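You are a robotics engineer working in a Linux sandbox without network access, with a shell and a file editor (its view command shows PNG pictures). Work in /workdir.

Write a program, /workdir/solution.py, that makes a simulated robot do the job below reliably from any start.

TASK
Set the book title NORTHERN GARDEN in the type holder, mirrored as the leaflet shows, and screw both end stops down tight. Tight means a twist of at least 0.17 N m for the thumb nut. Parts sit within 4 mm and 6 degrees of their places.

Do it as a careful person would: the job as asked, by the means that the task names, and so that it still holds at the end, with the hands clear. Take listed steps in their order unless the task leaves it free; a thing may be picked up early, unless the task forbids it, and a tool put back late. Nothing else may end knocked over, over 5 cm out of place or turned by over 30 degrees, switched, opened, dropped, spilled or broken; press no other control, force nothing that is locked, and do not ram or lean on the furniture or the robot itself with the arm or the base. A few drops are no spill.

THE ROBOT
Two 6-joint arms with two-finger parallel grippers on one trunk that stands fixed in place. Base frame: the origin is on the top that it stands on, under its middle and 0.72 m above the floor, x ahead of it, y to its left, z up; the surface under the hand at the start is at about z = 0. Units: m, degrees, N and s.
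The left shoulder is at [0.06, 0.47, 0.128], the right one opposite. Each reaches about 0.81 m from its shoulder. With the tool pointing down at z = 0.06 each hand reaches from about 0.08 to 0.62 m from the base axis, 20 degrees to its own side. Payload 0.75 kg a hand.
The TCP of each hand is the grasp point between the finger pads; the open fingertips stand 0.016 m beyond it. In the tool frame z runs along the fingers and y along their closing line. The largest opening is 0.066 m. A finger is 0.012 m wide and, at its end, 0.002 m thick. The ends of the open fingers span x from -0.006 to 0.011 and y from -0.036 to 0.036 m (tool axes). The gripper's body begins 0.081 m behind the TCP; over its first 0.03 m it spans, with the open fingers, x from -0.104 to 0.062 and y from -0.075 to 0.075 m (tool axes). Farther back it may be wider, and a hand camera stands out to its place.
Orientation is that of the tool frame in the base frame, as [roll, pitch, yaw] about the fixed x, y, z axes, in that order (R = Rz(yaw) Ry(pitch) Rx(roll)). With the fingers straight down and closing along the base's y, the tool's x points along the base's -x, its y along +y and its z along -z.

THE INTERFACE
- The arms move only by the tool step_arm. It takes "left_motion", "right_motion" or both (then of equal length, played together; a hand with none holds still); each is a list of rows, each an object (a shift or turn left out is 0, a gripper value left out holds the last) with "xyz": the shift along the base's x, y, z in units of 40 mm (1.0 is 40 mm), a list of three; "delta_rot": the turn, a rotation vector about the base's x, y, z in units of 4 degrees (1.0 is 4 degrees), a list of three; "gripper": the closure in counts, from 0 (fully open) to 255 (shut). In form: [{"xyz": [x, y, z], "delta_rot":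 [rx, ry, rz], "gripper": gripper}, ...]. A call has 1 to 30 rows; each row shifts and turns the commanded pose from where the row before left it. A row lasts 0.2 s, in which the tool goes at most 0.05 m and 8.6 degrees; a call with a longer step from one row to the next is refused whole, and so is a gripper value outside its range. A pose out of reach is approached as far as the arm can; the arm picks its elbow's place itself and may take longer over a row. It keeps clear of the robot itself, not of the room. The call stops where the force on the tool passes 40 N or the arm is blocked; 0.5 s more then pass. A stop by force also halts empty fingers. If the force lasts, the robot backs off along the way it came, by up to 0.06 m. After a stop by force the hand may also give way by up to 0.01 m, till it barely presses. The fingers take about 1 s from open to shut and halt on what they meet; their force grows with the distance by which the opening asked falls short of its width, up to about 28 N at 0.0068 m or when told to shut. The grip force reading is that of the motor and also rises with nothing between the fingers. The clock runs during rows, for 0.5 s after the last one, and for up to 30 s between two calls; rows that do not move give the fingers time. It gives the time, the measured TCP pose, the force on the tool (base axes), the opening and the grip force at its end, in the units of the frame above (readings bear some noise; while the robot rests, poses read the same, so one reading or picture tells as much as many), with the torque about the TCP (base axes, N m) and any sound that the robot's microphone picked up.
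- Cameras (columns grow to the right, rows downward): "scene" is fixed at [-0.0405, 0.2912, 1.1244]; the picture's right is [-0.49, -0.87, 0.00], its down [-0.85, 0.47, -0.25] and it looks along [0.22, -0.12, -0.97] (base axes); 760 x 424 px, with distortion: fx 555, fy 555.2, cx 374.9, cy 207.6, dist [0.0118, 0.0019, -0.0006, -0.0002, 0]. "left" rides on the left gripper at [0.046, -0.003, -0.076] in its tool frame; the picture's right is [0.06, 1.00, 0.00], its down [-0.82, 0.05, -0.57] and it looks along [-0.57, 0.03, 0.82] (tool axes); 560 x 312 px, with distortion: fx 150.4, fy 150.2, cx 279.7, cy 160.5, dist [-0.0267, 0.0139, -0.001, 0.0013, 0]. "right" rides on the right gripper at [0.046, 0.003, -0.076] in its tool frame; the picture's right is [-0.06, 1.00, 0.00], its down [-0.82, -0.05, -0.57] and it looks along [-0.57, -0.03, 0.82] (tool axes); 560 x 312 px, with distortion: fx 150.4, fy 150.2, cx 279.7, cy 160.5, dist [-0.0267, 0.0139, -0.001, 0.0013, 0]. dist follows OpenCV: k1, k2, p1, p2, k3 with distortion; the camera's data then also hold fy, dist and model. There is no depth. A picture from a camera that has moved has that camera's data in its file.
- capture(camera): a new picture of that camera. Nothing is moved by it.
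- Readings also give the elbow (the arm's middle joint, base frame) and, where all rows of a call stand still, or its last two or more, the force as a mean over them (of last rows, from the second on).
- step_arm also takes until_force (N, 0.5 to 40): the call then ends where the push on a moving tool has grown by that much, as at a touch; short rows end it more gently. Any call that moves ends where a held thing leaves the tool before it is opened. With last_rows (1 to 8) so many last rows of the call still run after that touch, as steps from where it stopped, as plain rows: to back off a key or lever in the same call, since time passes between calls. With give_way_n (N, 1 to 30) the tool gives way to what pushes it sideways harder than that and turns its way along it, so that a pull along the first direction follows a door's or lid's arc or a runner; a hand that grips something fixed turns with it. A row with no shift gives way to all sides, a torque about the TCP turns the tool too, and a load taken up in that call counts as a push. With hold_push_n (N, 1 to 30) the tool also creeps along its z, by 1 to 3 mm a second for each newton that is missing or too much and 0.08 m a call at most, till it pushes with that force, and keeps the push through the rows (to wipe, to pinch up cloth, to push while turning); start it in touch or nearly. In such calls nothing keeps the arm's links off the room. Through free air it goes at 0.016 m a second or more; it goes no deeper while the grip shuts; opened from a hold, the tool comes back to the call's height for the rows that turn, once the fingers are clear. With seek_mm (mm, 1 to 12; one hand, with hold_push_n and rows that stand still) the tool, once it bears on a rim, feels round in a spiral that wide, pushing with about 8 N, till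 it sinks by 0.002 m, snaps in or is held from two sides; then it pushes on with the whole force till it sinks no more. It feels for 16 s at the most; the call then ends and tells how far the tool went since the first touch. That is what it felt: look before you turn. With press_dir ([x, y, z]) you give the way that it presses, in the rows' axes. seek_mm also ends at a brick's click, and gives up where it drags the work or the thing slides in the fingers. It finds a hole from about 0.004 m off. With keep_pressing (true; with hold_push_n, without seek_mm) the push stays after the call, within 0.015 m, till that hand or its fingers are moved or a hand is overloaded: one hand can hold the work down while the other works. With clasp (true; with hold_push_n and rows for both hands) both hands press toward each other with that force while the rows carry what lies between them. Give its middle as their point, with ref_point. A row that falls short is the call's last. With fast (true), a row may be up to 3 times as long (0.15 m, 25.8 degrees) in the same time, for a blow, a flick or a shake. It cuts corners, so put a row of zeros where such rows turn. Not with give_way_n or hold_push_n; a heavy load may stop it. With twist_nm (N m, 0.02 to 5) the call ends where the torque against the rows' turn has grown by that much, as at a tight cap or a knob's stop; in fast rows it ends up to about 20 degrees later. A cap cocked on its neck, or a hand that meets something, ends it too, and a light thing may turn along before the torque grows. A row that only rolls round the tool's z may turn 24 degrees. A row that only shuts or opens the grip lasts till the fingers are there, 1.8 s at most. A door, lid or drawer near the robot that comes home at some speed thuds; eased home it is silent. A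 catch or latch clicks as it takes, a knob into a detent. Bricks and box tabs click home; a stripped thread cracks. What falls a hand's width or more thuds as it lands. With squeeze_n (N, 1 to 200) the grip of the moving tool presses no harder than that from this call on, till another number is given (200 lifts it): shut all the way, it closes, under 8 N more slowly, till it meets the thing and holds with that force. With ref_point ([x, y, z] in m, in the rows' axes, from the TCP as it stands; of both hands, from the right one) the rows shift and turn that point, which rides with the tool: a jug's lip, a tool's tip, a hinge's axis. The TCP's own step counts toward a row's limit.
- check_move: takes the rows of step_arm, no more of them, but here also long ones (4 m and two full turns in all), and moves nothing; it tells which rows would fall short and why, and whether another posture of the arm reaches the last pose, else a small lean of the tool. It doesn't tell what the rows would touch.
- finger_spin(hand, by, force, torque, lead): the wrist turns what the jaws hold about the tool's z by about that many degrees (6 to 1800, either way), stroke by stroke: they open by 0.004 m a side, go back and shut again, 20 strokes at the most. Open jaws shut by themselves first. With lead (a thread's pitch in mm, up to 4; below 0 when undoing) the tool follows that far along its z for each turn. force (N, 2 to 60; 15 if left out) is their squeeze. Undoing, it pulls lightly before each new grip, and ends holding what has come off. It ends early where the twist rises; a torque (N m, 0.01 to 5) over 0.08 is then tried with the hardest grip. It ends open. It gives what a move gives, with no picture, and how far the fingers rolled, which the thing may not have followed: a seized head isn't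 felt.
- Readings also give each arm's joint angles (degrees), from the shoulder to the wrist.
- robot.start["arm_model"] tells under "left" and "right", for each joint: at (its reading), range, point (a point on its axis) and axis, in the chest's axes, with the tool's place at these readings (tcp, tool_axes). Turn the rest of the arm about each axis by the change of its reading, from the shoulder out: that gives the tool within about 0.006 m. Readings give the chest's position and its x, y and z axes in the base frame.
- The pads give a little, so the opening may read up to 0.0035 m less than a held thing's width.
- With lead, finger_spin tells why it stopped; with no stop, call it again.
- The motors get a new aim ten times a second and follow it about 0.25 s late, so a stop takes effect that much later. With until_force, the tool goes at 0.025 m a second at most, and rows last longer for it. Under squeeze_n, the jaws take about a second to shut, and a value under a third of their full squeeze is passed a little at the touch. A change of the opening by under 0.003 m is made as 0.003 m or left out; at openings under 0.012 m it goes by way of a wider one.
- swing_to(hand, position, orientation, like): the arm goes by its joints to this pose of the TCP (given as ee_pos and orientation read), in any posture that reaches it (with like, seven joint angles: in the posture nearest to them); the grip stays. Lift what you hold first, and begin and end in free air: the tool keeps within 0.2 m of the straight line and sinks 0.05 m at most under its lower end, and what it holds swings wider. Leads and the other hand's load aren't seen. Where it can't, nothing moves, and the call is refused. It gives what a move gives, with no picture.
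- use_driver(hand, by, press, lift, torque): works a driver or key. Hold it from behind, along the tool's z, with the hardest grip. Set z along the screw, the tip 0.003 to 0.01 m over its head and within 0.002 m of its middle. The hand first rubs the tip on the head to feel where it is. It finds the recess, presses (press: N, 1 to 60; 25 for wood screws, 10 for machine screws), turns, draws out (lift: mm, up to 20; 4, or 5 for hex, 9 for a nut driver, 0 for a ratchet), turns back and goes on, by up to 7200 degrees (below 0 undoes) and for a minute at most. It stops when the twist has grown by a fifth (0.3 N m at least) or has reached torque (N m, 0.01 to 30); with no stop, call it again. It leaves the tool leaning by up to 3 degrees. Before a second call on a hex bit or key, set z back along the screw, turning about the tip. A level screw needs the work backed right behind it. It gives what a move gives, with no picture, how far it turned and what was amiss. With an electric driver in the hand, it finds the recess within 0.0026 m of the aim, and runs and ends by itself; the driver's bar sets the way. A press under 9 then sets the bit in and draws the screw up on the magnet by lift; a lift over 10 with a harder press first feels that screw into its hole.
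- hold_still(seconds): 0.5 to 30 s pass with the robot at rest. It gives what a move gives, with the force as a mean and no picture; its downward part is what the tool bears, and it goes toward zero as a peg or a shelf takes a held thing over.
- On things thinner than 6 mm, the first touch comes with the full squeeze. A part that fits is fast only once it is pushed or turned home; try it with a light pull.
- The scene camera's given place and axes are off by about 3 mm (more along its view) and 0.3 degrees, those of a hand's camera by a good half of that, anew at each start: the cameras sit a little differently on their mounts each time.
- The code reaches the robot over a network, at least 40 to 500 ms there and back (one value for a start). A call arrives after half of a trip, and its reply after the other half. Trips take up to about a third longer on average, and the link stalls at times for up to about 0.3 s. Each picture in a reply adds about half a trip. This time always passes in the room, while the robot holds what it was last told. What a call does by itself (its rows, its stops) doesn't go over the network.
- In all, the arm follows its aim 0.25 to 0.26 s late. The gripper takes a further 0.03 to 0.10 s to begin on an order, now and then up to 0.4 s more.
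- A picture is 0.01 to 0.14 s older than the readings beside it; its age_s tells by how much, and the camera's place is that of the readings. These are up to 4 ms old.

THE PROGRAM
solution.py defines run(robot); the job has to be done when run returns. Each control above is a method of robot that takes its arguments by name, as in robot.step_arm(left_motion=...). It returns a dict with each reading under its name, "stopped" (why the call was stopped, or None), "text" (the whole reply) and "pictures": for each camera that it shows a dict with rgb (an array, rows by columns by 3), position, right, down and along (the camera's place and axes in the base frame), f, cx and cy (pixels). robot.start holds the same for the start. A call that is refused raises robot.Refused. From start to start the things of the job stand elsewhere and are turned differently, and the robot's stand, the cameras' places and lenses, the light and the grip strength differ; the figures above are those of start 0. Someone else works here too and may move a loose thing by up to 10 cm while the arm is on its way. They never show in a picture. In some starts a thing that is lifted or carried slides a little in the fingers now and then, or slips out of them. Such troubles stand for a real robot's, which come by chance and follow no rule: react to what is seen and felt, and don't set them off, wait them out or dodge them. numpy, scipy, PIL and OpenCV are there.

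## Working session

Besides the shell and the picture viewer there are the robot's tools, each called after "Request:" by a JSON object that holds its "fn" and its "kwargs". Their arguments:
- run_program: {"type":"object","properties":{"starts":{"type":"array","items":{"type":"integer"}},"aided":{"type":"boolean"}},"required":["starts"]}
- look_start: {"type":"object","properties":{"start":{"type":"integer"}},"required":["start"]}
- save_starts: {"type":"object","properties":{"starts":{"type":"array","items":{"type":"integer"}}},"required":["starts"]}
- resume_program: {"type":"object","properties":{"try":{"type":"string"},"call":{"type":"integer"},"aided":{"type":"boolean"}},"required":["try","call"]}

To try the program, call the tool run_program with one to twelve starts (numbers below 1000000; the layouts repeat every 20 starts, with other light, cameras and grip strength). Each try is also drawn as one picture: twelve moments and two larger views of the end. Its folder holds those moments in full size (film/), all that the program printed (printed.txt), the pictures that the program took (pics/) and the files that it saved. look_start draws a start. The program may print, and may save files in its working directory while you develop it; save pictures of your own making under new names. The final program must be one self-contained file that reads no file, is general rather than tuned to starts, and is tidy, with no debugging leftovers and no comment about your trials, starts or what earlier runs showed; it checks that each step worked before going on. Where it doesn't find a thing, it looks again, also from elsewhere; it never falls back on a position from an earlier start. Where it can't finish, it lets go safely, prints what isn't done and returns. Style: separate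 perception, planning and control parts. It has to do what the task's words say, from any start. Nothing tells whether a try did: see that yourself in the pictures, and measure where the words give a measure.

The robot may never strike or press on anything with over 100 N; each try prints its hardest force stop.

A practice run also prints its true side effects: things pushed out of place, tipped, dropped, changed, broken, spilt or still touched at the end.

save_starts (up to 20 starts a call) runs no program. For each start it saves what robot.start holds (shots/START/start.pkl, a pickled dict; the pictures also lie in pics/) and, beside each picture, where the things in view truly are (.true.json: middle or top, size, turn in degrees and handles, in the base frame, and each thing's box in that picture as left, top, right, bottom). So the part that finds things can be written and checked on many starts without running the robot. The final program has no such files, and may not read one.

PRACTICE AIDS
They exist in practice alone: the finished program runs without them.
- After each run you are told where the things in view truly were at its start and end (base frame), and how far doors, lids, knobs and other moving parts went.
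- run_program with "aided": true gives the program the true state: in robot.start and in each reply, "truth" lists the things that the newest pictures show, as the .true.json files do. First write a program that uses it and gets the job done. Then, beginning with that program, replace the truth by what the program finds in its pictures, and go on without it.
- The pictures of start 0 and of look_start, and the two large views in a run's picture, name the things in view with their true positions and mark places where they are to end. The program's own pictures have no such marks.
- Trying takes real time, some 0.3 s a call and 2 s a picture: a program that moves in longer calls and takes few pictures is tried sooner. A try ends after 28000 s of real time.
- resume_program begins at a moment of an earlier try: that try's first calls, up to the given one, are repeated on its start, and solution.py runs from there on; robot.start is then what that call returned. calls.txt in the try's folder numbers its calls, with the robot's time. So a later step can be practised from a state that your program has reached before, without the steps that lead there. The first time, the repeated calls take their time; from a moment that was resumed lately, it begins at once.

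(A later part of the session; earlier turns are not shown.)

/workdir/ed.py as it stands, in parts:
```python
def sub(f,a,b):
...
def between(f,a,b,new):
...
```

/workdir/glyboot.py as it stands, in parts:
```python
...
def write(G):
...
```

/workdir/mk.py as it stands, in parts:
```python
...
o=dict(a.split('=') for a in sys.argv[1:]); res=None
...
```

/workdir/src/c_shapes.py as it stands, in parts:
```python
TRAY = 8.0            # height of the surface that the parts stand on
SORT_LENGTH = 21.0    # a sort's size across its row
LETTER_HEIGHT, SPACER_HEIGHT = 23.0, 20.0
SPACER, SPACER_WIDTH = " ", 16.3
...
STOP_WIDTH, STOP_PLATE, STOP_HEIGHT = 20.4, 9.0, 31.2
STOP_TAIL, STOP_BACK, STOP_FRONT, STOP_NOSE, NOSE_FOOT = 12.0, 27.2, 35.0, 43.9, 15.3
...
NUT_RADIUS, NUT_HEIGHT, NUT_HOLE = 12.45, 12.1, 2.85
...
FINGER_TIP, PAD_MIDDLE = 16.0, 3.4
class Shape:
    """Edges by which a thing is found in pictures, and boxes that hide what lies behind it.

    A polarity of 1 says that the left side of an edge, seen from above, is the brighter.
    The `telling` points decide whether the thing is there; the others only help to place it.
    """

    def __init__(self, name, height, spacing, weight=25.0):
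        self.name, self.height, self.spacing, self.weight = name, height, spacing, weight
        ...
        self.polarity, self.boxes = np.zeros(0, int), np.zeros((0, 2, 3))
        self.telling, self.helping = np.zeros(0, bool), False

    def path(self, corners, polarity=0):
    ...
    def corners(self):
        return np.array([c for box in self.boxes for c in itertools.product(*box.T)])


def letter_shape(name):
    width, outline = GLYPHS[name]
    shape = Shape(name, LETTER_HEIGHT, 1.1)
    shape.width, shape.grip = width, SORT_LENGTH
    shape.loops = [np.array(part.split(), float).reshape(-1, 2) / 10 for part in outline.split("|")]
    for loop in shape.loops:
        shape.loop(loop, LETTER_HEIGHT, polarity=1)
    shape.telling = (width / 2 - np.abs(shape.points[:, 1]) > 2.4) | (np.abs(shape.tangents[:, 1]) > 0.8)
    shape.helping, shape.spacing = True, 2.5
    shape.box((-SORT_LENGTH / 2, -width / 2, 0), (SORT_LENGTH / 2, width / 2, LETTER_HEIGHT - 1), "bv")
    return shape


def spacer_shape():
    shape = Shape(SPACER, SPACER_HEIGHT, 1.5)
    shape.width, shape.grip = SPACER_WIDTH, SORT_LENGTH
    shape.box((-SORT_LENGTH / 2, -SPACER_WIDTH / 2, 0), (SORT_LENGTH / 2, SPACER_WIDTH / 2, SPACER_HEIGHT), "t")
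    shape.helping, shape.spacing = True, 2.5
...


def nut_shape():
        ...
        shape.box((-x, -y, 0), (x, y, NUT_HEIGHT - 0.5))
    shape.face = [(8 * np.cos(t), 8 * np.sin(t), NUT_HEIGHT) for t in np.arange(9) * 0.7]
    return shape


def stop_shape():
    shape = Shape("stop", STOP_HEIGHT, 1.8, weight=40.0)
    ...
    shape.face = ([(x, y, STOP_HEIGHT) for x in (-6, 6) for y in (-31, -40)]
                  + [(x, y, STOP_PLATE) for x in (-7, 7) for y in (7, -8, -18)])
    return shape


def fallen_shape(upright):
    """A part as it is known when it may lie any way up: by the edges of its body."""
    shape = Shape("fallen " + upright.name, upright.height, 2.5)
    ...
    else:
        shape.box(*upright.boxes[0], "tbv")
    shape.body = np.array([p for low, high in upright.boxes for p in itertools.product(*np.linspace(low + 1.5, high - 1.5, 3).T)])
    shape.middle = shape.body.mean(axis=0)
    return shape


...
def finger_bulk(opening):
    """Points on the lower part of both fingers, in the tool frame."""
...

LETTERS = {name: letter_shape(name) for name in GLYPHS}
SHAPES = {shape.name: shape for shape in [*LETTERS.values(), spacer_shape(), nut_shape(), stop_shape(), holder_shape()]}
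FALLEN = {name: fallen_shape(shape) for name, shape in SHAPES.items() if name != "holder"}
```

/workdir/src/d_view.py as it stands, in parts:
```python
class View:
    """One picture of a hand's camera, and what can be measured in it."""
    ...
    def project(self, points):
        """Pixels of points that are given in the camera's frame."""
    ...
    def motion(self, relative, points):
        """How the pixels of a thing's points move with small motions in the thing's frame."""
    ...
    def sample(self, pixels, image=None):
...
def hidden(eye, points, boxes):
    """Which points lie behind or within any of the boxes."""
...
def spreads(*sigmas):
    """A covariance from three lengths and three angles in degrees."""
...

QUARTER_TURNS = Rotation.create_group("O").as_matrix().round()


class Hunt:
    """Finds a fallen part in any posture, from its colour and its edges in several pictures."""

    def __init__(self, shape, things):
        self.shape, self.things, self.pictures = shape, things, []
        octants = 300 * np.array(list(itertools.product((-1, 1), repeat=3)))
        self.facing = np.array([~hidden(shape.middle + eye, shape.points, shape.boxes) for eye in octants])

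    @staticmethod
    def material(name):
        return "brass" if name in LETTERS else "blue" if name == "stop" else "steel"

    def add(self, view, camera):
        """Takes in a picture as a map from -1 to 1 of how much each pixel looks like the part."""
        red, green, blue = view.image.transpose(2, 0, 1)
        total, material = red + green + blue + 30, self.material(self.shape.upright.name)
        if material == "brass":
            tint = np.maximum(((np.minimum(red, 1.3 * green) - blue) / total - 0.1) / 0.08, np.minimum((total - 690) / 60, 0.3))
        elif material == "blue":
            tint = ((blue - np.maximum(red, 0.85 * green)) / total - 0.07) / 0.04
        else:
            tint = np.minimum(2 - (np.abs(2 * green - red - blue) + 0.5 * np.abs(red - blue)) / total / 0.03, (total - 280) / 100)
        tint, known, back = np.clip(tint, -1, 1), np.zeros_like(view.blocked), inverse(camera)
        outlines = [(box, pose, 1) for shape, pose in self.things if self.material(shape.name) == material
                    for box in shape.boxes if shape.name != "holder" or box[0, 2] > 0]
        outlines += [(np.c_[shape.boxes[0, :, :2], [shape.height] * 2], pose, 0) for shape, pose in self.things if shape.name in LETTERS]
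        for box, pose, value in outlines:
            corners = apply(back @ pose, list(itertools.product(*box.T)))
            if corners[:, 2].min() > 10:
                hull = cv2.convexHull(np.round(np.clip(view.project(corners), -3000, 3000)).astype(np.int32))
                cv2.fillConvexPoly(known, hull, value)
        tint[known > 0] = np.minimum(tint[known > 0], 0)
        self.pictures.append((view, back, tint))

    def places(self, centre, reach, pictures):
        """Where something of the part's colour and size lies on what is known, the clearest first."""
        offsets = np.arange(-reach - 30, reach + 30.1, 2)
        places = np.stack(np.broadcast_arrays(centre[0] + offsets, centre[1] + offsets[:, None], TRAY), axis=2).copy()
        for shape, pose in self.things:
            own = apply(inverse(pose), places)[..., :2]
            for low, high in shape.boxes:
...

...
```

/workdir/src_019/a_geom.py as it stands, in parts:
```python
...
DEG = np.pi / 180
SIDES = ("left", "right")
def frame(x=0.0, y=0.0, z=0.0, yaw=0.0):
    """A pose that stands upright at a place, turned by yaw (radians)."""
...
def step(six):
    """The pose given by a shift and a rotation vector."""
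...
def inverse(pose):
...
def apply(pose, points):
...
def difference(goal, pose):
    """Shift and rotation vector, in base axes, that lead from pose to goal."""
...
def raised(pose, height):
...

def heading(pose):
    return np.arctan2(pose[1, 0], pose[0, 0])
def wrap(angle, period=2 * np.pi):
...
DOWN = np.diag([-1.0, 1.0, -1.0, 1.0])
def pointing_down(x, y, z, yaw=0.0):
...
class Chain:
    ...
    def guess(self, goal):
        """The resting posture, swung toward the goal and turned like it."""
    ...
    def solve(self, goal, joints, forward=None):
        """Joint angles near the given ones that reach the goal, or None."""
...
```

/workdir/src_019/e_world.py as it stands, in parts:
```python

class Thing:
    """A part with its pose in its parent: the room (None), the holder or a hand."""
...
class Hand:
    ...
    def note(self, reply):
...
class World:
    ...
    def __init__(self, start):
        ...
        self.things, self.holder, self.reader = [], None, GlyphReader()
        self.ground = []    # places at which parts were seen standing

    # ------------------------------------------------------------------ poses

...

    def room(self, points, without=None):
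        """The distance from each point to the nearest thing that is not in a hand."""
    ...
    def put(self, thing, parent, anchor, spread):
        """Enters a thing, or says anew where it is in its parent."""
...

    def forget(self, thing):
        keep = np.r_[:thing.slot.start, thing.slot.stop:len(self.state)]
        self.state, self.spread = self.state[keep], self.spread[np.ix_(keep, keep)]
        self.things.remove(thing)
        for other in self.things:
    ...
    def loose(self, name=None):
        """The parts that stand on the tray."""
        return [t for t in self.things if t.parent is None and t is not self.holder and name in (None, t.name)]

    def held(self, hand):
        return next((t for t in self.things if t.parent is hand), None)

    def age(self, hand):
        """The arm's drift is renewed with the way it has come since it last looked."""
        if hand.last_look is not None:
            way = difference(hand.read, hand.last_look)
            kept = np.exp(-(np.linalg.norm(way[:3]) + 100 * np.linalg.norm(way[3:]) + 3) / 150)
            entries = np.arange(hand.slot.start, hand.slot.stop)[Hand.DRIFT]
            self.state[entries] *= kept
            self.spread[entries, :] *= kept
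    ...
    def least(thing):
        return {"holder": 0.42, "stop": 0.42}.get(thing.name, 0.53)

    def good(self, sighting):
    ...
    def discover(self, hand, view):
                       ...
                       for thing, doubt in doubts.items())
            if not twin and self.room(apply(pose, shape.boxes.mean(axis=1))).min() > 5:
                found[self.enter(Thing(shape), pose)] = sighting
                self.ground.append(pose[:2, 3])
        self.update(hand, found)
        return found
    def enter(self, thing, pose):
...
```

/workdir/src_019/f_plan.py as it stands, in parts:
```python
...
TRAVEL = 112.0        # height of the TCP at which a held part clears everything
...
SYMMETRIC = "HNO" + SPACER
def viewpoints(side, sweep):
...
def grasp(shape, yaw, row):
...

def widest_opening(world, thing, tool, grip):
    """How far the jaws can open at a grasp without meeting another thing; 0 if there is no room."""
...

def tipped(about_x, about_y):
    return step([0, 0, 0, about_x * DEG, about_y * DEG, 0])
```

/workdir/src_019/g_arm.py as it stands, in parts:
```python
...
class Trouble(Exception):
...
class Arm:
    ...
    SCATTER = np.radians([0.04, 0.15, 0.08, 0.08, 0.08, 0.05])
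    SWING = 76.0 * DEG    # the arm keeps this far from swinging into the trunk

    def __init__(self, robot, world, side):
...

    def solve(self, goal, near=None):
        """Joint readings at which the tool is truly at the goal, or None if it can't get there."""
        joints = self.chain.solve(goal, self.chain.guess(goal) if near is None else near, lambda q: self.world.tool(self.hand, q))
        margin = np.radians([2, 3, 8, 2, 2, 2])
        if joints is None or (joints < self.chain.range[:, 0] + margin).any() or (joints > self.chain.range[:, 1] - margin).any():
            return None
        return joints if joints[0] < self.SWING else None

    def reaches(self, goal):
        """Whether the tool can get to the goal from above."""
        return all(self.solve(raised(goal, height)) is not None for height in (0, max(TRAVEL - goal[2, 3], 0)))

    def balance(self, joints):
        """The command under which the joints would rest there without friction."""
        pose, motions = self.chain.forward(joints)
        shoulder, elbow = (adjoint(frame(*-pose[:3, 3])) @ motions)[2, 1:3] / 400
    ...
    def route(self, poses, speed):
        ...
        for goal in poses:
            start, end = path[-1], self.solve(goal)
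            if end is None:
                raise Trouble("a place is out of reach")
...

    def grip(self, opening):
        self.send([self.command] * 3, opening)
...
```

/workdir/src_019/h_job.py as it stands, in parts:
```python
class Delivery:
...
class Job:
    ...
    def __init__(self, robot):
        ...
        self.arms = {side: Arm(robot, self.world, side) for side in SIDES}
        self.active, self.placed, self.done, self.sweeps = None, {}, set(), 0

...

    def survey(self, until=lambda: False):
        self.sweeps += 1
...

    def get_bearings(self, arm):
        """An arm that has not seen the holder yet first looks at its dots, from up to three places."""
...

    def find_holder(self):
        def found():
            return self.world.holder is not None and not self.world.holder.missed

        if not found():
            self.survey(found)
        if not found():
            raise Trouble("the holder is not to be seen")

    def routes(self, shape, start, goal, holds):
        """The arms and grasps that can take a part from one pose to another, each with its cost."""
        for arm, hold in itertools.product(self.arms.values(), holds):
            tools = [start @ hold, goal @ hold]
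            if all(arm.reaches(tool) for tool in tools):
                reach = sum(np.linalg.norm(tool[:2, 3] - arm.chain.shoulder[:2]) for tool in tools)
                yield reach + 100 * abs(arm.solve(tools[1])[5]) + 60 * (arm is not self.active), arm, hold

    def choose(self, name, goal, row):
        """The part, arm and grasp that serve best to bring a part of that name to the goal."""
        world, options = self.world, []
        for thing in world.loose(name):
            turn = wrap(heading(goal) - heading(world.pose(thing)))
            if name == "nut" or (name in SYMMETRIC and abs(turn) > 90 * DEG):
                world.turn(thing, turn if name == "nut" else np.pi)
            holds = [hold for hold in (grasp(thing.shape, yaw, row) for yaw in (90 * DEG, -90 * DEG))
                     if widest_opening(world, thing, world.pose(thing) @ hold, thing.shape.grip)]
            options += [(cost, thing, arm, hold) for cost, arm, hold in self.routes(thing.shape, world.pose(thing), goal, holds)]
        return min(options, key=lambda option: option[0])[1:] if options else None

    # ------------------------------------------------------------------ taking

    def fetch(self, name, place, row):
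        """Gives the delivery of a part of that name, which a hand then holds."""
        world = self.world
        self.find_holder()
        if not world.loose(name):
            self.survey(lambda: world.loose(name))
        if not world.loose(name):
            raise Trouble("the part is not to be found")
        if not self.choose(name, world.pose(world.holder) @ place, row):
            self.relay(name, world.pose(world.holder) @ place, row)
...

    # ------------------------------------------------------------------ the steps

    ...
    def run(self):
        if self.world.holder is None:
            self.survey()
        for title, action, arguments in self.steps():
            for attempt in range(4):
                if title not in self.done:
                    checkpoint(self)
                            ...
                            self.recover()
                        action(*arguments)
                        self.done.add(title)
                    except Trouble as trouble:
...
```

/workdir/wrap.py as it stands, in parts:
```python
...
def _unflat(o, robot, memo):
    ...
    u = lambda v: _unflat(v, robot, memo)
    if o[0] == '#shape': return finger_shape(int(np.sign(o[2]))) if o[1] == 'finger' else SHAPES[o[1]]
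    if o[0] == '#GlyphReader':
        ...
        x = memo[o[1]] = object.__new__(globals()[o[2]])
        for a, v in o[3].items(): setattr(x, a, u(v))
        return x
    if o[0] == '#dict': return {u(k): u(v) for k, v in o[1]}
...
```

```bash
cd /workdir; cat > /tmp/e3.py <<'E'
from ed import *
# ---------------- shapes
sub('c_shapes.py','''LETTER_HEIGHT, SPACER_HEIGHT = 23.0, 20.0''','''LETTER_HEIGHT, SHOULDER, SPACER_HEIGHT = 23.0, 20.5, 20.0''')
sub('c_shapes.py','''        self.telling, self.helping = np.zeros(0, bool), False
''','''        self.telling, self.helping, self.upright = np.zeros(0, bool), False, self
''')
sub('c_shapes.py','''    The `telling` points decide whether the thing is there; the others only help to place it.
''','''    The `telling` points decide whether the thing is there; the others only help to place it.
    A part also has `handles` (middle, closing axis, width) and `rests`: the axes that can point
    up when it lies still, each with the number of quarter turns that it is from standing.
''')
sub('c_shapes.py','''        return np.array([c for box in self.boxes for c in itertools.product(*box.T)])
''','''        return np.array([c for box in self.boxes for c in itertools.product(*box.T)])

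    @property
    def middle(self):
        return self.boxes.mean(axis=(0, 1))


X, Y, Z = np.eye(3)


def sort_shape(name, width, height, spacing):
    shape = Shape(name, height, spacing)
    shape.width, shape.grip = width, SORT_LENGTH
    shape.handles = [(Z * height / 2, axis, size) for axis, size in ((X, SORT_LENGTH), (Y, width), (Z, height))]
    shape.rests = [(0, Z), (1, X), (1, -X), (1, Y), (1, -Y), (0 if name == SPACER else 2, -Z)]
    return shape
''')
sub('c_shapes.py','''    shape = Shape(name, LETTER_HEIGHT, 1.1)
    shape.width, shape.grip = width, SORT_LENGTH
''','''    shape = sort_shape(name, width, LETTER_HEIGHT, 1.1)
''')
sub('c_shapes.py','''    shape = Shape(SPACER, SPACER_HEIGHT, 1.5)
    shape.width, shape.grip = SPACER_WIDTH, SORT_LENGTH
''','''    shape = sort_shape(SPACER, SPACER_WIDTH, SPACER_HEIGHT, 1.5)
''')
sub('c_shapes.py','''NUT_HEIGHT) for t in np.arange(9) * 0.7]
''','''NUT_HEIGHT) for t in np.arange(9) * 0.7]
    shape.handles = [(Z * NUT_HEIGHT / 2, frame(yaw=turn * DEG)[:3, 0], shape.grip) for turn in range(0, 180, 15)]
    shape.handles += [(Z * NUT_HEIGHT / 2, Z, NUT_HEIGHT)]
    shape.rests = [(0, Z), (0, -Z)] + [(1, frame(yaw=turn * DEG)[:3, 0]) for turn in range(0, 360, 30)]
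''')
sub('c_shapes.py','''for y in (7, -8, -18)])
''','''for y in (7, -8, -18)])
    plate, _, head = shape.boxes.mean(axis=1)
    shape.handles = [(plate, X, STOP_WIDTH), (head, X, STOP_WIDTH), (head, Y, STOP_NOSE - STOP_BACK),
                     (plate, Y, STOP_TAIL + STOP_FRONT), (plate, Z, STOP_PLATE)]
    shape.rests = [(0, Z), (1, X), (1, -X), (2, tipped(150, 0)[:3, 2]), (2, tipped(-60, 0)[:3, 2])]
''')
sub('c_shapes.py','''        shape.box(*upright.boxes[0], "tbv")
''','''        shape.boxes = np.zeros((0, 2, 3))
        shape.box(upright.boxes[0, 0], np.minimum(upright.boxes[0, 1], SHOULDER), "tbv")
''')
sub('c_shapes.py','''for low, high in upright.boxes for p in itertools.product(*np.linspace(low + 1.5, high - 1.5, 3).T)])
    shape.middle = shape.body.mean(axis=0)
''','''for low, high in shape.boxes for p in itertools.product(*np.linspace(low + 1.5, high - 1.5, 3).T)])
''')
sub('c_shapes.py','''LETTERS = {name''','''def hand_bulk(opening):
    """Points on the rest of the hand, in the tool frame: the upper fingers, the camera and the body."""
    fingers = [(x, sign * (opening / 2 + y), z) for x, z in ((-20, -35), (20, -40), (-30, -55), (29, -50))
               for y in (5, 30) for sign in (1, -1)]
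    camera = [(x, y, -72) for x in (46, 64) for y in (-22, 0, 22)]
    body = [(x, y, -81) for x in np.linspace(-104, 62, 9) for y in np.linspace(-75, 75, 9)]
    return np.array(fingers + camera + body)


LETTERS = {name''')
between('f_plan.py','\n\ndef tipped(',None,'')
sub('a_geom.py','def heading(pose):','''def tipped(about_x, about_y):
    """A turn about a level axis, in degrees."""
    return step([0, 0, 0, about_x * DEG, about_y * DEG, 0])


def heading(pose):''')

# ---------------- hunt
between('d_view.py','QUARTER_TURNS = ',None,'''class Hunt:
    """Finds a fallen part in any posture, from its colour and its edges in several pictures.

    A scene is a list of the shapes and poses of the things that are known.
    """

    QUARTER_TURNS = Rotation.create_group("O").as_matrix().round()

    def __init__(self, name):
        self.shape, self.pictures, self.random = FALLEN[name], [], np.random.default_rng(0)
        octants = self.shape.middle + 300 * np.array(list(itertools.product((-1, 1), repeat=3)))
        self.facing = np.array([~hidden(eye, self.shape.points, self.shape.boxes) for eye in octants])

    @staticmethod
    def material(shape):
        return "brass" if shape.upright.name in LETTERS else "blue" if shape.upright.name == "stop" else "steel"

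    def add(self, view, camera, scene):
        """Takes in a picture, with a map from -1 to 1 of how much each pixel looks like the part."""
        red, green, blue = view.image.transpose(2, 0, 1)
        total, material = red + green + blue + 30, self.material(self.shape)
        if material == "brass":
            tint = np.maximum(((np.minimum(red, 1.3 * green) - blue) / total - 0.1) / 0.08, np.minimum((total - 690) / 60, 0.3))
        elif material == "blue":
            tint = ((blue - np.maximum(red, 0.85 * green)) / total - 0.07) / 0.04
        else:
            tint = np.minimum(2 - (np.abs(2 * green - red - blue) + 0.5 * np.abs(red - blue)) / total / 0.03, (total - 280) / 100)
        known, back = np.zeros_like(view.blocked), inverse(camera)
        areas = [(box, pose, 1) for shape, pose in scene if self.material(shape) == material
                 for box in shape.boxes[shape.name == "holder":]]
        areas += [(np.c_[shape.boxes[0, :, :2], [shape.height] * 2], pose, 0) for shape, pose in scene if shape.name in LETTERS]
        for box, pose, value in areas:
            corners = apply(back @ pose, list(itertools.product(*box.T)))
            if corners[:, 2].min() > 10:
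                pixels = np.round(np.clip(view.project(corners), -3000, 3000)).astype(np.int32)
                cv2.fillConvexPoly(known, cv2.convexHull(pixels), value)
        view.response = view.response[:View.BINS // 2].copy()
        self.pictures.append((view, camera, np.clip(tint, -1, 1 - known)))

    def places(self, centre, reach, scene):
        """Where something of the part's colour and size lies on what is known, the likeliest first."""
        offsets = np.arange(-reach - 30, reach + 30.1, 2)
        places = np.stack(np.broadcast_arrays(centre[0] + offsets, centre[1] + offsets[:, None], TRAY + 11), axis=2)
        for shape, pose in scene:
            own = apply(inverse(pose), places)[..., :2]
            for low, high in shape.boxes if shape is shape.upright else ():
                above = ((own > low[:2] - 2) & (own < high[:2] + 2)).all(axis=2)
                places[above, 2] = np.maximum(places[above, 2], pose[2, 3] + high[2] + 11)
        total, count = np.zeros((2, *places.shape[:2]), np.float32)
        for view, camera, tint in self.pictures:
            pixels = view.project(apply(inverse(camera), places))
            valid = view.clear(pixels) & (np.linalg.norm(places[..., :2] - camera[:2, 3], axis=2) < 1.3 * camera[2, 3])
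            total += valid * np.maximum(view.sample(pixels, tint), 0)
            count += valid
        blobs = cv2.GaussianBlur(total / np.maximum(count, 1.3), (0, 0), 2.5)
        blobs -= cv2.morphologyEx(blobs, cv2.MORPH_OPEN, cv2.getStructuringElement(cv2.MORPH_ELLIPSE, (23, 23)))
        distance = np.hypot(offsets, offsets[:, None]) / reach
        peaks = (blobs == cv2.dilate(blobs, np.ones((13, 13)))) & (blobs > 0.22) & (distance < 1)
        return places[peaks][np.argsort((0.3 * distance - blobs)[peaks])]

    def near(self, place):
        """The pictures that show a place best."""
        pictures = [(view, camera, tint) for view, camera, tint in self.pictures
                    if view.clear(view.project(apply(inverse(camera), place)))]
        return sorted(pictures, key=lambda picture: np.linalg.norm(picture[1][:3, 3] - place))[:7]

    def score(self, turns, middles, pictures):
        """For each of many poses, how strong the edges are and how right the colour is."""
        shape, sums = self.shape, np.zeros((4, len(turns)))
        points, tangents, body = (part @ turns.transpose(0, 2, 1) for part in
                                  (shape.points - shape.middle, shape.tangents, shape.body - shape.middle))
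        for view, camera, tint in pictures:
            back = inverse(camera)
            octant = (np.einsum("ni,nij->nj", camera[:3, 3] - middles, turns) > 0) @ [4, 2, 1]
            pixels = view.project(apply(back, points + middles[:, None]))
            along = tangents @ view.motion(back, middles[:1])[1][0, :, :3].T
            weights = self.facing[octant] * view.clear(pixels) * np.linalg.norm(along, axis=2)
            channel = np.round(np.arctan2(along[..., 0], -along[..., 1]) * View.BINS / (2 * np.pi)).astype(int) % len(view.response)
            column, row = (np.clip(pixels[..., k] + 0.5, 0, view.size[k] - 1).astype(int) for k in (0, 1))
            pixels = view.project(apply(back, body + middles[:, None]))
            clear = view.clear(pixels)
            sums += [(view.response[channel, row, column] * weights).sum(axis=1), weights.sum(axis=1),
                     (view.sample(pixels, tint) * clear).sum(axis=1), clear.sum(axis=1)]
        return np.array([sums[0] / (sums[1] + 10), sums[2] / (sums[3] + 3)])

    def fit(self, place):
        """The pose near a place that suits the pictures best, by a random search; and its two scores."""
        pictures, random = self.near(place), self.random

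        def merit():
            return [1, 0.35] @ self.score(turns, middles, pictures)

        level = Rotation.from_euler("z", random.uniform(0, 2 * np.pi, (1200, 1))).as_matrix() @ np.tile(self.QUARTER_TURNS, (50, 1, 1))
        turns = np.r_[level, Rotation.from_quat(random.normal(size=(1200, 4))).as_matrix()]
        middles = place + random.normal(0, 0.07 * np.ptp(self.shape.body, axis=0).max() + 2, (len(turns), 3))
        merits = merit()
        for size, count in zip(np.geomspace(2.5, 0.3, 14), np.geomspace(48, 3, 14).astype(int)):
            best = np.argsort(-merits)[:count]
            changes = random.normal(0, size, (2, count, 24, 3)) * (random.random((2, count, 24, 3)) < 0.6)
            changes[:, :, 0] = 0
            turns = Rotation.from_rotvec(changes[0].reshape(-1, 3) * 3.5 * DEG).as_matrix() @ turns[best].repeat(24, axis=0)
            middles = (middles[best, None] + changes[1]).reshape(-1, 3)
            merits = merit()
            best = merits.reshape(count, 24).argmax(axis=1) + 24 * np.arange(count)
            turns, middles, merits = turns[best], middles[best], merits[best]
        best = merits.argmax()
        return self.pose(turns[best], middles[best]), *self.score(turns[best, None], middles[best, None], pictures)[:, 0]

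    def pose(self, turn, middle):
        pose = frame(*middle - turn @ self.shape.middle)
        pose[:3, :3] = turn
        return pose

    def likeness(self, letter, pose, pictures):
        """How much the face of a letter in that pose looks like its glyph; middling if it is hidden."""
        drawn = cv2.fillPoly(np.zeros((120, 120), np.float32), [np.round(4 * loop + 60).astype(np.int32) for loop in letter.loops], 1.0)
        grid = np.array(list(itertools.product(np.arange(-9, 9.1), np.arange(1.5 - letter.width / 2, letter.width / 2 - 1.4))))
        strokes = cv2.GaussianBlur(drawn, (0, 0), 4)[tuple((4 * grid + 60).astype(int).T[::-1])]
        strokes = (strokes - strokes.mean()) / strokes.std()
        face = apply(pose, np.c_[grid, np.full(len(grid), LETTER_HEIGHT - 0.5)])
        total, weight = 0.034 - 0.002 * abs(pose[2, 2]), 0.1
        for view, camera, _ in pictures:
            ray = camera[:3, 3] - face.mean(axis=0)
            squareness, pixels = ray @ pose[:3, 2] / np.linalg.norm(ray), view.project(apply(inverse(camera), face))
            if squareness > 0.3 and view.clear(pixels).all():
                greys = view.sample(pixels + np.array(list(itertools.product((-1, 0, 1), repeat=2)))[:, None]).mean(axis=2)
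                share = (squareness * 150 / np.linalg.norm(ray)) ** 2
                total += share * (greys @ strokes / len(grid) / np.maximum(greys.std(axis=1), 15)).max()
                weight += share
        return total / weight

    def read(self, pose, names):
        """Which of the letters a block is, and its pose with the face where the glyph is.

        The top is also compared with all other letters, for the block may be a standing one.
        """
        middle = apply(pose, self.shape.middle)
        pictures, turns = self.near(middle), pose[:3, :3] @ self.QUARTER_TURNS
        edges = self.score(turns, np.tile(middle, (len(turns), 1)), pictures)[0]
        options = [(self.likeness(LETTERS[name], self.pose(turn, middle), pictures) - 0.25 * max(turn[2, 2], 0) + 0.5 * edge,
                    name, self.pose(turn, middle))
                   for turn, edge in zip(turns, edges) for name in (LETTERS if turn[2, 2] > 0.9 else names)]
        trace("   faces", *(f"{o[0]:.2f}{o[1]}{np.round(o[2][:3, 2], 1)}" for o in sorted(options, key=lambda o: -o[0])[:9:2]))
        return max(options, key=lambda option: option[0])[1:]
''')

# ---------------- world
sub('e_world.py','''        self.ground = []    # places at which parts were seen standing
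''','''        self.ground = []    # places at which parts were seen standing
        self.lost = []      # names and last poses of parts that have gone missing
''')
between('e_world.py','    def room(self, points','\n    # -----','''    def scene(self, without=None):
        """The shapes and poses of the things that are not in a hand."""
        return [(t.shape, self.pose(t)) for t in self.things if t is not without and not isinstance(t.parent, Hand)]
''')
sub('e_world.py','''    def forget(self, thing):
''','''    def forget(self, thing):
        if thing.seen > 1:
            self.lost.append((thing.shape.upright.name, self.pose(thing)))
''')
sub('e_world.py','''        return [t for t in self.things if t.parent is None and t is not self.holder and name in (None, t.name)]
''','''        return [t for t in self.things if t.parent is None and t is not self.holder and name in (None, t.name)]

    def fallen(self):
        return [t for t in self.loose() if t.shape is not t.shape.upright]

    def found(self, name, pose):
        """Strikes the nearest missing part of that name off the list; tells whether there was one."""
        entries = [k for k, (missing, _) in enumerate(self.lost) if missing == name]
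        if entries:
            del self.lost[min(entries, key=lambda k: np.linalg.norm((self.lost[k][1] - pose)[:3, 3]))]
        return bool(entries)
''')
sub('e_world.py','''        return {"holder": 0.42, "stop": 0.42}.get(thing.name, 0.53)''','''        return 0.3 if thing.name.startswith("fallen") else {"holder": 0.42, "stop": 0.42}.get(thing.name, 0.53)''')
sub('e_world.py','''            if not twin and self.room(apply(pose, shape.boxes.mean(axis=1))).min() > 5:
                found[self.enter(Thing(shape), pose)] = sighting
                self.ground.append(pose[:2, 3])
''','''            if not twin and room(self.scene(), apply(pose, shape.boxes.mean(axis=1))).min() > 5:
                thing = self.enter(Thing(shape), pose)
                found[thing] = sighting
                if self.found(shape.name, pose):
                    thing.seen = 2
                else:
                    self.ground.append(pose[:2, 3])
''')
sub('e_world.py','''class Thing:''','''def room(scene, points):
    """The distance from each point to the nearest thing of a scene."""
    nearest = np.full(np.shape(points)[:-1], np.inf)
    for shape, pose in scene:
        own = apply(inverse(pose), points)
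        for low, high in shape.boxes:
            nearest = np.minimum(nearest, np.linalg.norm(own - np.clip(own, low, high), axis=-1))
    return nearest


class Thing:''')

# ---------------- planning
between('f_plan.py','def widest_opening(',None,'''def widest_opening(scene, tool, grip):
    """How far the jaws can open at a grasp without meeting another thing; 0 if there is no room."""
    return next((min(grip + extra, 66) for extra in (16, 11, 6) if room(scene, apply(tool, finger_bulk(grip + extra))).min() > 2), 0)


def pitched(degrees):
    """The tool's turn about its closing line that lowers the camera's side."""
    return tipped(0, -degrees)


def stations(place, azimuth, close):
    """Tool poses from which the camera sees a place from one side, the best first."""
    for turn, (pitch, radius, height) in itertools.product((0, 20, -20, 40, -40), ((22, 35, 42), (22, 35, 58), (0, 65, 68))
                                                           if close else ((0, 45, 85),)):
        way = azimuth + turn * DEG
        yield pointing_down(*place + (radius * np.cos(way), radius * np.sin(way), height), way + np.pi) @ pitched(pitch)


class Space:
    """Where there is room for the hand and for a part, with that part taken out of the scene."""

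    PITCHES = (-32, 42)   # beyond these the hand's body comes too near the tray
    LEAN = 24             # degrees from which a part that is let go still falls back on its foot

    def __init__(self, world, thing=None):
        self.scene, self.hull = world.scene(thing), cv2.convexHull(np.array(world.ground, np.float32))
        self.fixed = [entry for entry in self.scene if entry[0].name == "holder"]
        self.shape = thing.shape.upright if thing else None

    def outreach(self, tool):
        """How far the hand stands out, low down, beyond the parts, where other things may be."""
        corners = apply(tool, list(itertools.product((-104, 62), (-75, 75), (-81, -130))))
        return max(0, *(-cv2.pointPolygonTest(self.hull, (x, y), True) - 25 - 0.7 * z for x, y, z in corners))

    def holds_hand(self, tool, opening):
        points = apply(tool, hand_bulk(opening))
        return points[:, 2].min() > TRAY + 15 and room(self.scene, points).min() > 10

    def places(self, spacing):
        """Places on the tray, among the parts that were seen there, with plenty of room for the part."""
        left, top, width, height = cv2.boundingRect(self.hull)
        places = np.array([(x, y, TRAY + 4) for x in range(left, left + width, spacing) for y in range(top, top + height, spacing)
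                           if cv2.pointPolygonTest(self.hull, (x, y), False) >= 0])
        return places[room(self.scene, places) > np.linalg.norm(np.ptp(self.shape.corners, axis=0)[:2]) / 2 + 14, :2]

    def rest(self, hold):
        """The best posture in which the part can be let go from a hold: its rank, the lean, and the tool's pitches."""
        options = [(9, 0, 0, 0)]
        for rank, axis in self.shape.rests:
            x, _, z = -axis @ hold[:3, :3]
            level = np.arctan2(x, z) / DEG
            pitch = np.clip(level, *self.PITCHES)
            lean = np.arccos(min(x * np.sin(pitch * DEG) + z * np.cos(pitch * DEG), 1)) / DEG
            if lean < self.LEAN:
                options.append((rank, lean, pitch, level))
        return min(options)

    def stand(self, hold, pitch, place, yaw):
        """The pose of the held part when it touches the tray at a place."""
        pose = pointing_down(0, 0, 0, yaw) @ pitched(pitch) @ inverse(hold)
        return frame(*place - apply(pose, self.shape.middle)[:2], TRAY - apply(pose, self.shape.corners)[:, 2].min()) @ pose

    def pinches(self, pose, worst=2):
        """The holds on the part in a pose from which it can be set down at that rank or better.

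        Each comes with its cost, its width and the opening for it, the cheapest first.
        """
        floor, options = min(apply(pose, self.shape.corners)[:, 2].min(), TRAY), []
        for (middle, axis, grip), sign, pitch, depth in itertools.product(
                self.shape.handles, (1, -1), (0, -14, 14, -25, 28, *self.PITCHES), (2, -3)):
            across = sign * pose[:3, :3] @ axis
            if abs(across[2]) > 0.6:
                continue
            tool, ahead = frame(*apply(pose, middle)), np.cross(Z, across) / np.hypot(*across[:2])
            tool[:3, :3] = np.c_[ahead, across, np.cross(ahead, across)]
            tool = tool @ pitched(pitch) @ frame(-PAD_MIDDLE, 0, depth - FINGER_TIP)
            hold, fingers = inverse(pose) @ tool, apply(tool, finger_bulk(grip + 7))
            rank, lean, last_pitch, _ = self.rest(hold)
            if (rank > worst or fingers[:, 2].min() < floor + 1.5 or room(self.fixed + [(self.shape, pose)], fingers).min() < 1
                    or not self.holds_hand(tool, grip + 16)):
                continue
            opening = widest_opening(self.scene, tool, grip)
            cost = (300 * rank + 2 * lean + 0.8 * abs(pitch) + 0.3 * abs(last_pitch) + 0.5 * max(pitch, 0) - 5 * depth
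                    + 100 * abs(across[2]) + 8 * self.outreach(tool) + (5 * (grip + 16 - opening) if opening else 700))
            options.append((cost, hold, grip, opening or grip + 7))
        return sorted(options, key=lambda option: option[0])
''')

# ---------------- arm
between('g_arm.py','    def solve(self, goal, near=None):','    def balance(','''    def solve(self, goal, near=None):
        """Joint readings at which the tool is truly at the goal, or None."""
        return self.chain.solve(goal, self.chain.guess(goal) if near is None else near, lambda q: self.world.tool(self.hand, q))

    def reaches(self, goal):
        """Whether the tool can get to the goal from above, with the joints clear of their ends."""
        low, high = self.chain.range.T + np.radians([2, 3, 8, 2, 2, 2]) * [[1], [-1]]
        high[0], low[4] = self.SWING, self.BEND
        for height in (0, max(TRAVEL - goal[2, 3], 0)):
            joints = self.solve(raised(goal, height))
            if joints is None or (joints < low).any() or (joints > high).any():
                return False
        return True

''')
sub('g_arm.py','''    SWING = 76.0 * DEG    # the arm keeps this far from swinging into the trunk
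''','''    SWING = 76.0 * DEG    # a wider swing of the shoulder would bring the arm too near the trunk
    BEND = 20.0 * DEG     # a straighter wrist would have to spin
''')
sub('g_arm.py','''            start, end = path[-1], self.solve(goal)
''','''            start = path[-1]
            end = self.solve(goal, start if np.linalg.norm(difference(goal, last) / [60, 60, 60, 0.3, 0.3, 0.3]) < 2 else None)
''')
sub('g_arm.py','''    def grip(self, opening):''','''    def rise(self):
        """Straight up to the travel height from anywhere, or as far as the arm gets."""
        count = int(max(TRAVEL - self.pose[2, 3], 0) // 8)
        self.note(self.robot.step_arm(**{self.side + "_motion": [{"xyz": [0, 0, 0.2]}] * count + [{"xyz": [0, 0, 0]}] * 2}))
        self.command = self.balance(self.hand.joints)

    def grip(self, opening):''')

# ---------------- job
between('h_job.py','    def survey(self','    def get_bearings','''    def survey(self):
        """Looks over the whole table, yielding the arm after each picture."""
        self.sweeps += 1
        for side in sorted(SIDES, key=lambda side: self.arms[side] is not self.active):
            arm = self.use(self.arms[side])
            for pose in viewpoints(side, self.sweeps - 1):
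                if arm.reaches(pose):
                    self.get_bearings(arm)
                    arm.travel(pose, opening=66)
                    arm.look(discover=True)
                    yield arm

    def circle(self, place, azimuths, close=False):
        """Looks at a place from several sides, yielding the arm after each picture."""
        space, tours = Space(self.world), []
        for arm in self.arms.values():
            poses = [next((pose for pose in stations(place, azimuth, close) if not space.outreach(pose) > 25
                           and room(space.scene, apply(pose, finger_bulk(66))).min() > 10
                           and space.holds_hand(pose, 66) and arm.reaches(pose)), None) for azimuth in azimuths]
            poses = sorted((pose for pose in poses if pose is not None), key=lambda pose: arm.solve(pose)[5])
            tours.append((len(poses) + 0.5 * (arm is self.active), arm, poses))
        _, arm, poses = max(tours, key=lambda tour: tour[0])
        for pose in poses[::-1] if self.use(arm).hand.joints[5] > 0 else poses:
            arm.travel(pose, opening=66)
            arm.look(discover=True)
            yield arm

''')
between('h_job.py','    def find_holder(self):','    def routes(','''    def find_holder(self):
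        def found():
            return self.world.holder is not None and not self.world.holder.missed

        if not found() and not any(found() for _ in self.survey()):
            raise Trouble("the holder is not to be seen")

    def search(self, name, place=None):
        """Looks for a part round a place, or everywhere; it may stand or have fallen over."""
        world, hunt = self.world, Hunt(name)
        before = set(world.loose(name))
        for arm in self.survey() if place is None else self.circle(np.r_[place[:2], TRAY + 11], np.arange(4) * np.pi / 2):
            if set(world.loose(name)) - before:
                return
            hunt.add(world.view, world.camera(arm.hand)[0], world.scene())
        centre, reach = (np.mean(world.ground, axis=0), 480) if place is None else (place, 150)
        for place in hunt.places(centre, reach, world.scene())[:8]:
            pose, edges, colour = hunt.fit(place)
            place = apply(pose, hunt.shape.middle)
            trace("  candidate", place, edges, colour)
            if edges < 0.4 or colour < 0 or room(world.scene(), place) < 4:
                continue
            level = pose[:2, np.abs(pose[2, :3]).argmin()]
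            for arm in self.circle(place, np.arctan2(*level[::-1]) + np.arange(4) * np.pi / 2, close=True):
                if set(world.loose(name)) - before:
                    return
                hunt.add(world.view, world.camera(arm.hand)[0], world.scene())
            pose, edges, _ = max((hunt.fit(place) for _ in range(3)), key=lambda fit: fit[1] + 0.35 * fit[2])
            trace("  fitted", apply(pose, hunt.shape.middle), pose[2, :3], edges, _)
            if edges > 0.48 and room(world.scene(), apply(pose, hunt.shape.middle)) > 4:
                kind = name
                if name in LETTERS:
                    kind, pose = hunt.read(pose, {name} | {missing for missing, _ in world.lost if missing in LETTERS})
                world.put(Thing(FALLEN[kind]), None, pose, spreads(1, 1, 1, 3, 3, 3)).seen = 2
                world.found(kind, pose)
                if kind == name:
                    return

    def gather(self):
        """Finds the parts that have gone missing and stands up those that have fallen."""
        world = self.world
        for _ in range(12):
            fallen = [thing for thing in world.fallen() if thing not in self.hopeless]
            if fallen and not self.shift(fallen[0]):
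                self.hopeless.add(fallen[0])
            elif world.lost and not fallen:
                entry = world.lost[0]
                trace("--- search", repr(entry[0]), entry[1][:3, 3])
                self.search(entry[0], entry[1][:3, 3])
                world.lost = [other for other in world.lost if other is not entry]

''')
between('h_job.py','    def choose(self','    # ------------------------------------------------------------------ the steps','''    def deliveries(self, thing, pose, goal, row):
        """The arms and grasps that can take a standing part from a pose straight to its goal."""
        scene, shape = self.world.scene(thing), thing.shape.upright
        holds = (grasp(shape, yaw, row) for yaw in (90 * DEG, -90 * DEG))
        pose = pose @ frame(yaw=spare_turn(shape, pose, goal))
        return self.routes(pose, goal, [hold for hold in holds if widest_opening(scene, pose @ hold, shape.grip)])

    def choose(self, name, goal, row):
        """The part, arm and grasp that serve best to bring a part of that name to the goal."""
        world, options = self.world, []
        for thing in world.loose(name):
            world.turn(thing, spare_turn(thing.shape, world.pose(thing), goal))
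            options += [(cost, thing, arm, hold) for cost, arm, hold in self.deliveries(thing, world.pose(thing), goal, row)]
        return min(options, key=lambda option: option[0])[1:] if options else None

    def plan_shift(self, thing, useful=None):
        """An arm, a pinch and a pose to set the part down in that leave it better off.

        If it then stands, `useful` tells whether that pose will do; else it must be fit for tipping up.
        """
        space, pose = Space(self.world, thing), self.world.pose(thing)
        places = space.places(10 if useful else 20)
        stretch = np.max([np.linalg.norm(places - arm.chain.shoulder[:2], axis=1) for arm in self.arms.values()], axis=0)
        places = places[np.argsort(np.linalg.norm(places - pose[:2, 3], axis=1) + (4 * stretch if useful else 0))][:25]
        pinches = ((arm, pinch) for pinch in space.pinches(pose)
                   for arm in sorted(self.arms.values(), key=lambda arm: arm is not self.active) if arm.reaches(pose @ pinch[1]))
        for arm, (_, hold, grip, opening) in itertools.islice(pinches, 12):
            rank, _, pitch, level = space.rest(hold)
            for place, turn in itertools.product(places, (0, 30, -30, 60, -60, 90, -90, 135, -135, 180)):
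                yaw = heading(pose @ hold @ DOWN) + turn * DEG
                stand, settled = (space.stand(hold, angle, place, yaw) for angle in (pitch, level))
                if space.outreach(stand @ hold) or not space.holds_hand(stand @ hold, grip + 12) or not arm.reaches(stand @ hold):
                    continue
                if (any(arm.reaches(settled @ pinch[1]) for pinch in space.pinches(settled, rank - 1)[:2]) if rank
                        else not useful or useful(settled)):
                    trace("--- shift", thing.name, arm.side, pose[:3, 3], "rank", rank, "pitch", np.arcsin(-(pose @ hold)[2, 0]) / DEG, pitch, level, "open", grip, opening, "to", place, turn)
                    return arm, (hold, grip, opening), stand, rank
        return None

    # ------------------------------------------------------------------ taking

    def fetch(self, name, place, row):
        """Gives the delivery of a part of that name, which a hand then holds."""
        world = self.world
        self.find_holder()
        if not world.loose(name):
            self.search(name)
            self.gather()
        if not world.loose(name):
            raise Trouble("the part is not to be found")
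        goal = world.pose(world.holder) @ place
        for thing in world.loose(name):
            if not self.choose(name, goal, row):
                self.shift(thing, lambda pose, thing=thing: any(self.deliveries(thing, pose, goal, row)))
                self.gather()
        choice = self.choose(name, goal, row)
        if not choice:
            raise Trouble("the part is out of reach")
        thing, arm, hold = choice
        trace("---", name, arm.side, world.pose(thing)[:2, 3])
        grip = thing.shape.grip
        self.pick(self.use(arm), thing, hold, grip, widest_opening(world.scene(thing), world.pose(thing) @ hold, grip))
        return Delivery(arm, thing, place)

    def shift(self, thing, useful=None):
        """Moves a part to a better place, tipping it toward upright; tells whether there was a way."""
        plan = self.plan_shift(thing, useful)
        if plan:
            arm, pinch, stand, rank = plan
            self.pick(self.use(arm), thing, *pinch)
            self.put_down(arm, stand)
        return bool(plan)

    def pick(self, arm, thing, hold, grip, opening):
        world, name = self.world, thing.name

        def above(height):
            pose = world.pose(thing)
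            top = apply(pose, thing.shape.corners)[:, 2].max() + 1
            return raised(pose @ hold, top + height - apply(pose @ hold, finger_bulk(opening))[:, 2].min())

        def look():
            seen = arm.look(discover=True)
            trace("  see", seen[thing].quality if thing in seen else None)
            if not world.good(seen.get(thing)) or thing.name != name:
                if thing.name == name and thing.slot is not None:
                    world.forget(thing)
                raise Trouble("a part is not where it was")

        def fits():
            return widest_opening(world.scene(thing), world.pose(thing) @ hold, grip) >= opening

        fitted = fits()
        arm.travel(above(14), opening=opening)
        look()
        if np.abs(arm.error(above(12), (2, 2, 7, 1, 1, 2))).max() > 1:
            arm.settle(above(9), (2, 2, 7, 1, 1, 2))
            look()
        if fitted and not fits():
            raise Trouble("another part is in the fingers' way")
        arm.follow([world.pose(thing) @ hold], speed=6)
        arm.settle(world.pose(thing) @ hold, (1.0, 2, 1.2, 1, 1, 2), tries=3)
        trace("  grasp", arm.error(world.pose(thing) @ hold, [1] * 6), arm.hand.force)
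        arm.grip(0)
        trace("  width", arm.hand.opening, grip)
        if abs(arm.hand.opening + 1 - grip) > (2 if thing.shape is thing.shape.upright else 7):
            arm.grip(opening)
            world.forget(thing)
            raise Trouble("the fingers did not get the part")
        world.put(thing, arm.hand, world.pose(thing, arm.hand), spreads(1.5, 0.7, 0.7, 1.5, 1, 2))

    def put_down(self, arm, stand=None):
        """Sets the held part on the tray, at the nearest free place unless a pose is given, and looks at it."""
        world, thing = self.world, self.world.held(arm.hand)
        if stand is None:
            space, hold = Space(world, thing), world.pose(arm.hand, thing)
            places = space.places(10)
            order = np.linalg.norm(places - arm.chain.shoulder[:2], axis=1) + 2 * np.linalg.norm(places - arm.pose[:2, 3], axis=1)
            stands = (space.stand(hold, space.rest(hold)[2], place, heading(arm.pose @ DOWN)) for place in places[np.argsort(order)])
            stand = next((stand for stand in stands if space.holds_hand(stand @ hold, 40) and arm.reaches(stand @ hold)), None)
            if stand is None:
                raise Trouble("there is no room to put a part down")
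        arm.travel(raised(stand, 35) @ world.pose(arm.hand, thing))
        arm.look()
        hold = world.pose(arm.hand, thing)
        arm.follow([raised(stand, 5) @ hold], speed=6)
        arm.follow([raised(stand, -1.5) @ hold], speed=2, free=False)
        trace("  put", arm.error(stand @ hold, [1] * 6), arm.hand.force, arm.hand.opening)
        arm.follow([raised(arm.pose, 0.3)], free=False, opening=min(arm.hand.opening + 14, 66))
        world.forget(thing)
        arm.follow([raised(arm.pose, 35)], speed=8)
        above = pointing_down(*apply(stand, thing.shape.middle)[:2], 80, heading(arm.pose @ DOWN))
        if arm.reaches(above):
            arm.follow([above], speed=15, opening=66)
        arm.look(discover=True)

    def recover(self):
        """After a trouble: lifts the hand clear and frees it."""
        world, arm = self.world, self.active
        thing = world.held(arm.hand)
        if thing and arm.hand.opening < 6:
            world.forget(thing)
        arm.rise()
        if world.held(arm.hand):
            self.put_down(arm)
        else:
            arm.grip(66)
            arm.look(discover=True)

''')
sub('h_job.py','def routes(self, shape, start, goal, holds):','def routes(self, start, goal, holds):')
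sub('h_job.py','self.active, self.placed, self.done, self.sweeps = None, {}, set(), 0','self.active, self.placed, self.done, self.hopeless, self.sweeps = None, {}, set(), set(), 0')
sub('h_job.py','''            self.survey()
''','''            list(self.survey())
''')
sub('h_job.py','''            for attempt in range(4):
                if title''','''            for attempt in range(8):
                if title''')
sub('h_job.py','''                        action(*arguments)
''','''                        self.gather()
                        action(*arguments)
''')
sub('f_plan.py','''def widest_opening(''','''def spare_turn(shape, pose, goal):
    """The turn under which a standing part looks the same and faces most like its goal."""
    turn = wrap(heading(goal) - heading(pose))
    return turn if shape.name == "nut" else np.pi * (shape.name in SYMMETRIC and abs(turn) > 90 * DEG)


def widest_opening(''')
s=open('wrap.py').read()
s=s.replace("if o[1] == 'finger' else SHAPES[o[1]]","if o[1] == 'finger' else FALLEN[o[1][7:]] if o[1].startswith('fallen') else SHAPES[o[1]]")
s=s.replace("        for a, v in o[3].items(): setattr(x, a, u(v))\n","        if o[2] == 'World': x.lost = []\n        if o[2] == 'Job': x.hopeless = set()\n        for a, v in o[3].items(): setattr(x, a, u(v))\n")
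open('wrap.py','w').write(s)
E
PYTHONPATH=. python3 /tmp/e3.py; grep -n "world.room\|self.room\|free_places" src/*; python3 mk.py
```

```text
(no output)
```

```bash
cd /workdir; cat > /tmp/e4.py <<'E'
from ed import *
sub('c_shapes.py','''    shape.handles += [(Z * NUT_HEIGHT / 2, Z, NUT_HEIGHT)]
    shape.rests = [(0, Z), (0, -Z)] + [(1, frame(yaw=turn * DEG)[:3, 0]) for turn in range(0, 360, 30)]
''','''    shape.rests, shape.lean = [(0, Z), (0, -Z)], 50.0
''')
sub('c_shapes.py',', (2, tipped(-60, 0)[:3, 2])]',']')
sub('c_shapes.py','''up when it lies still, each with the number of quarter turns that it is from standing.
    """
''','''up when it lies still, each with the number of quarter turns that it is from standing.
    """

    lean = 24.0    # degrees from which a part that is let go still falls back on its foot
''')
sub('f_plan.py','''    LEAN = 24             # degrees from which a part that is let go still falls back on its foot
''','')
sub('f_plan.py','lean < self.LEAN','lean < self.shape.lean')
between('h_job.py','        for thing in world.loose(name):\n            if not self.choose','        choice = ','''        if not self.choose(name, goal, row):
            for thing in sorted(world.loose(name), key=lambda thing: np.linalg.norm((world.pose(thing) - goal)[:2, 3])):
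                if self.shift(thing, lambda pose: any(self.deliveries(thing, pose, goal, row))):
                    break
            self.gather()
''')
E
PYTHONPATH=. python3 /tmp/e4.py; cat > m4.py <<'E'

def _main(job, robot):
    job.recover(); job.run()
E
python3 mk.py resume=018_start24:42 main=m4.py stop=2
```

```text
(no output)
```

Request:
{"fn": "resume_program", "kwargs": {"try": "018_start24", "call": 42}}

```text
start 24: the program ran to its end; ended at 263 s after 66 calls; force stops 0; side effects: none; picture: runs/021_start24/film.png
truly, at the start (base frame, m): type holder middle [0.22, 0.015, 0.024], turned -90.0 degrees; brass letter middle [0.175, 0.2, 0.02], turned -90.0 degrees; brass letter middle [0.175, -0.22, 0.02], turned -90.0 degrees; brass letter middle [0.175, 0.35, 0.02], turned -90.0 degrees; brass letter middle [0.175, -0.17, 0.02], turned -90.0 degrees; brass letter middle [0.175, -0.32, 0.02], turned -90.0 degrees; brass letter middle [0.305, 0.25, 0.02], turned -90.0 degrees; brass letter middle [0.24, 0.3, 0.02], turned -90.0 degrees; brass letter middle [0.24, 0.35, 0.02], turned -90.0 degrees; blank spacer middle [0.24, 0.2, 0.018], turned -90.0 degrees; brass letter middle [0.175, -0.27, 0.02], turned -90.0 degrees; brass letter middle [0.305, 0.2, 0.02], turned -90.0 degrees; brass letter middle [0.305, -0.22, 0.02], turned -90.0 degrees; brass letter middle [0.24, -0.17, 0.02], turned -90.0 degrees; brass letter middle [0.24, -0.27, 0.02], turned -90.0 degrees; brass letter middle [0.24, -0.32, 0.02], turned -90.0 degrees
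truly, at the end (base frame, m): type holder middle [0.22, 0.015, 0.024], turned -90.0 degrees; brass letter middle [0.175, 0.2, 0.02], turned -90.0 degrees; brass letter middle [0.24, -0.025, 0.043], turned -91.0 degrees; brass letter middle [0.175, 0.35, 0.02], turned -90.0 degrees; brass letter middle [0.175, -0.17, 0.02], turned -90.0 degrees; brass letter middle [0.175, -0.32, 0.02], turned -90.0 degrees; brass letter middle [0.305, 0.25, 0.02], turned -90.0 degrees; brass letter middle [0.24, 0.3, 0.02], turned -90.0 degrees; brass letter middle [0.241, -0.045, 0.043], turned -90.0 degrees; blank spacer middle [0.24, 0.2, 0.018], turned -90.0 degrees; brass letter middle [0.175, -0.27, 0.02], turned -90.0 degrees; brass letter middle [0.305, 0.2, 0.02], turned -90.0 degrees; brass letter middle [0.305, -0.22, 0.02], turned -90.0 degrees; brass letter middle [0.24, -0.17, 0.02], turned -90.0 degrees; brass letter middle [0.24, -0.27, 0.02], turned -90.0 degrees; brass letter middle [0.244, -0.296, 0.017], turned -147.0 degrees
```

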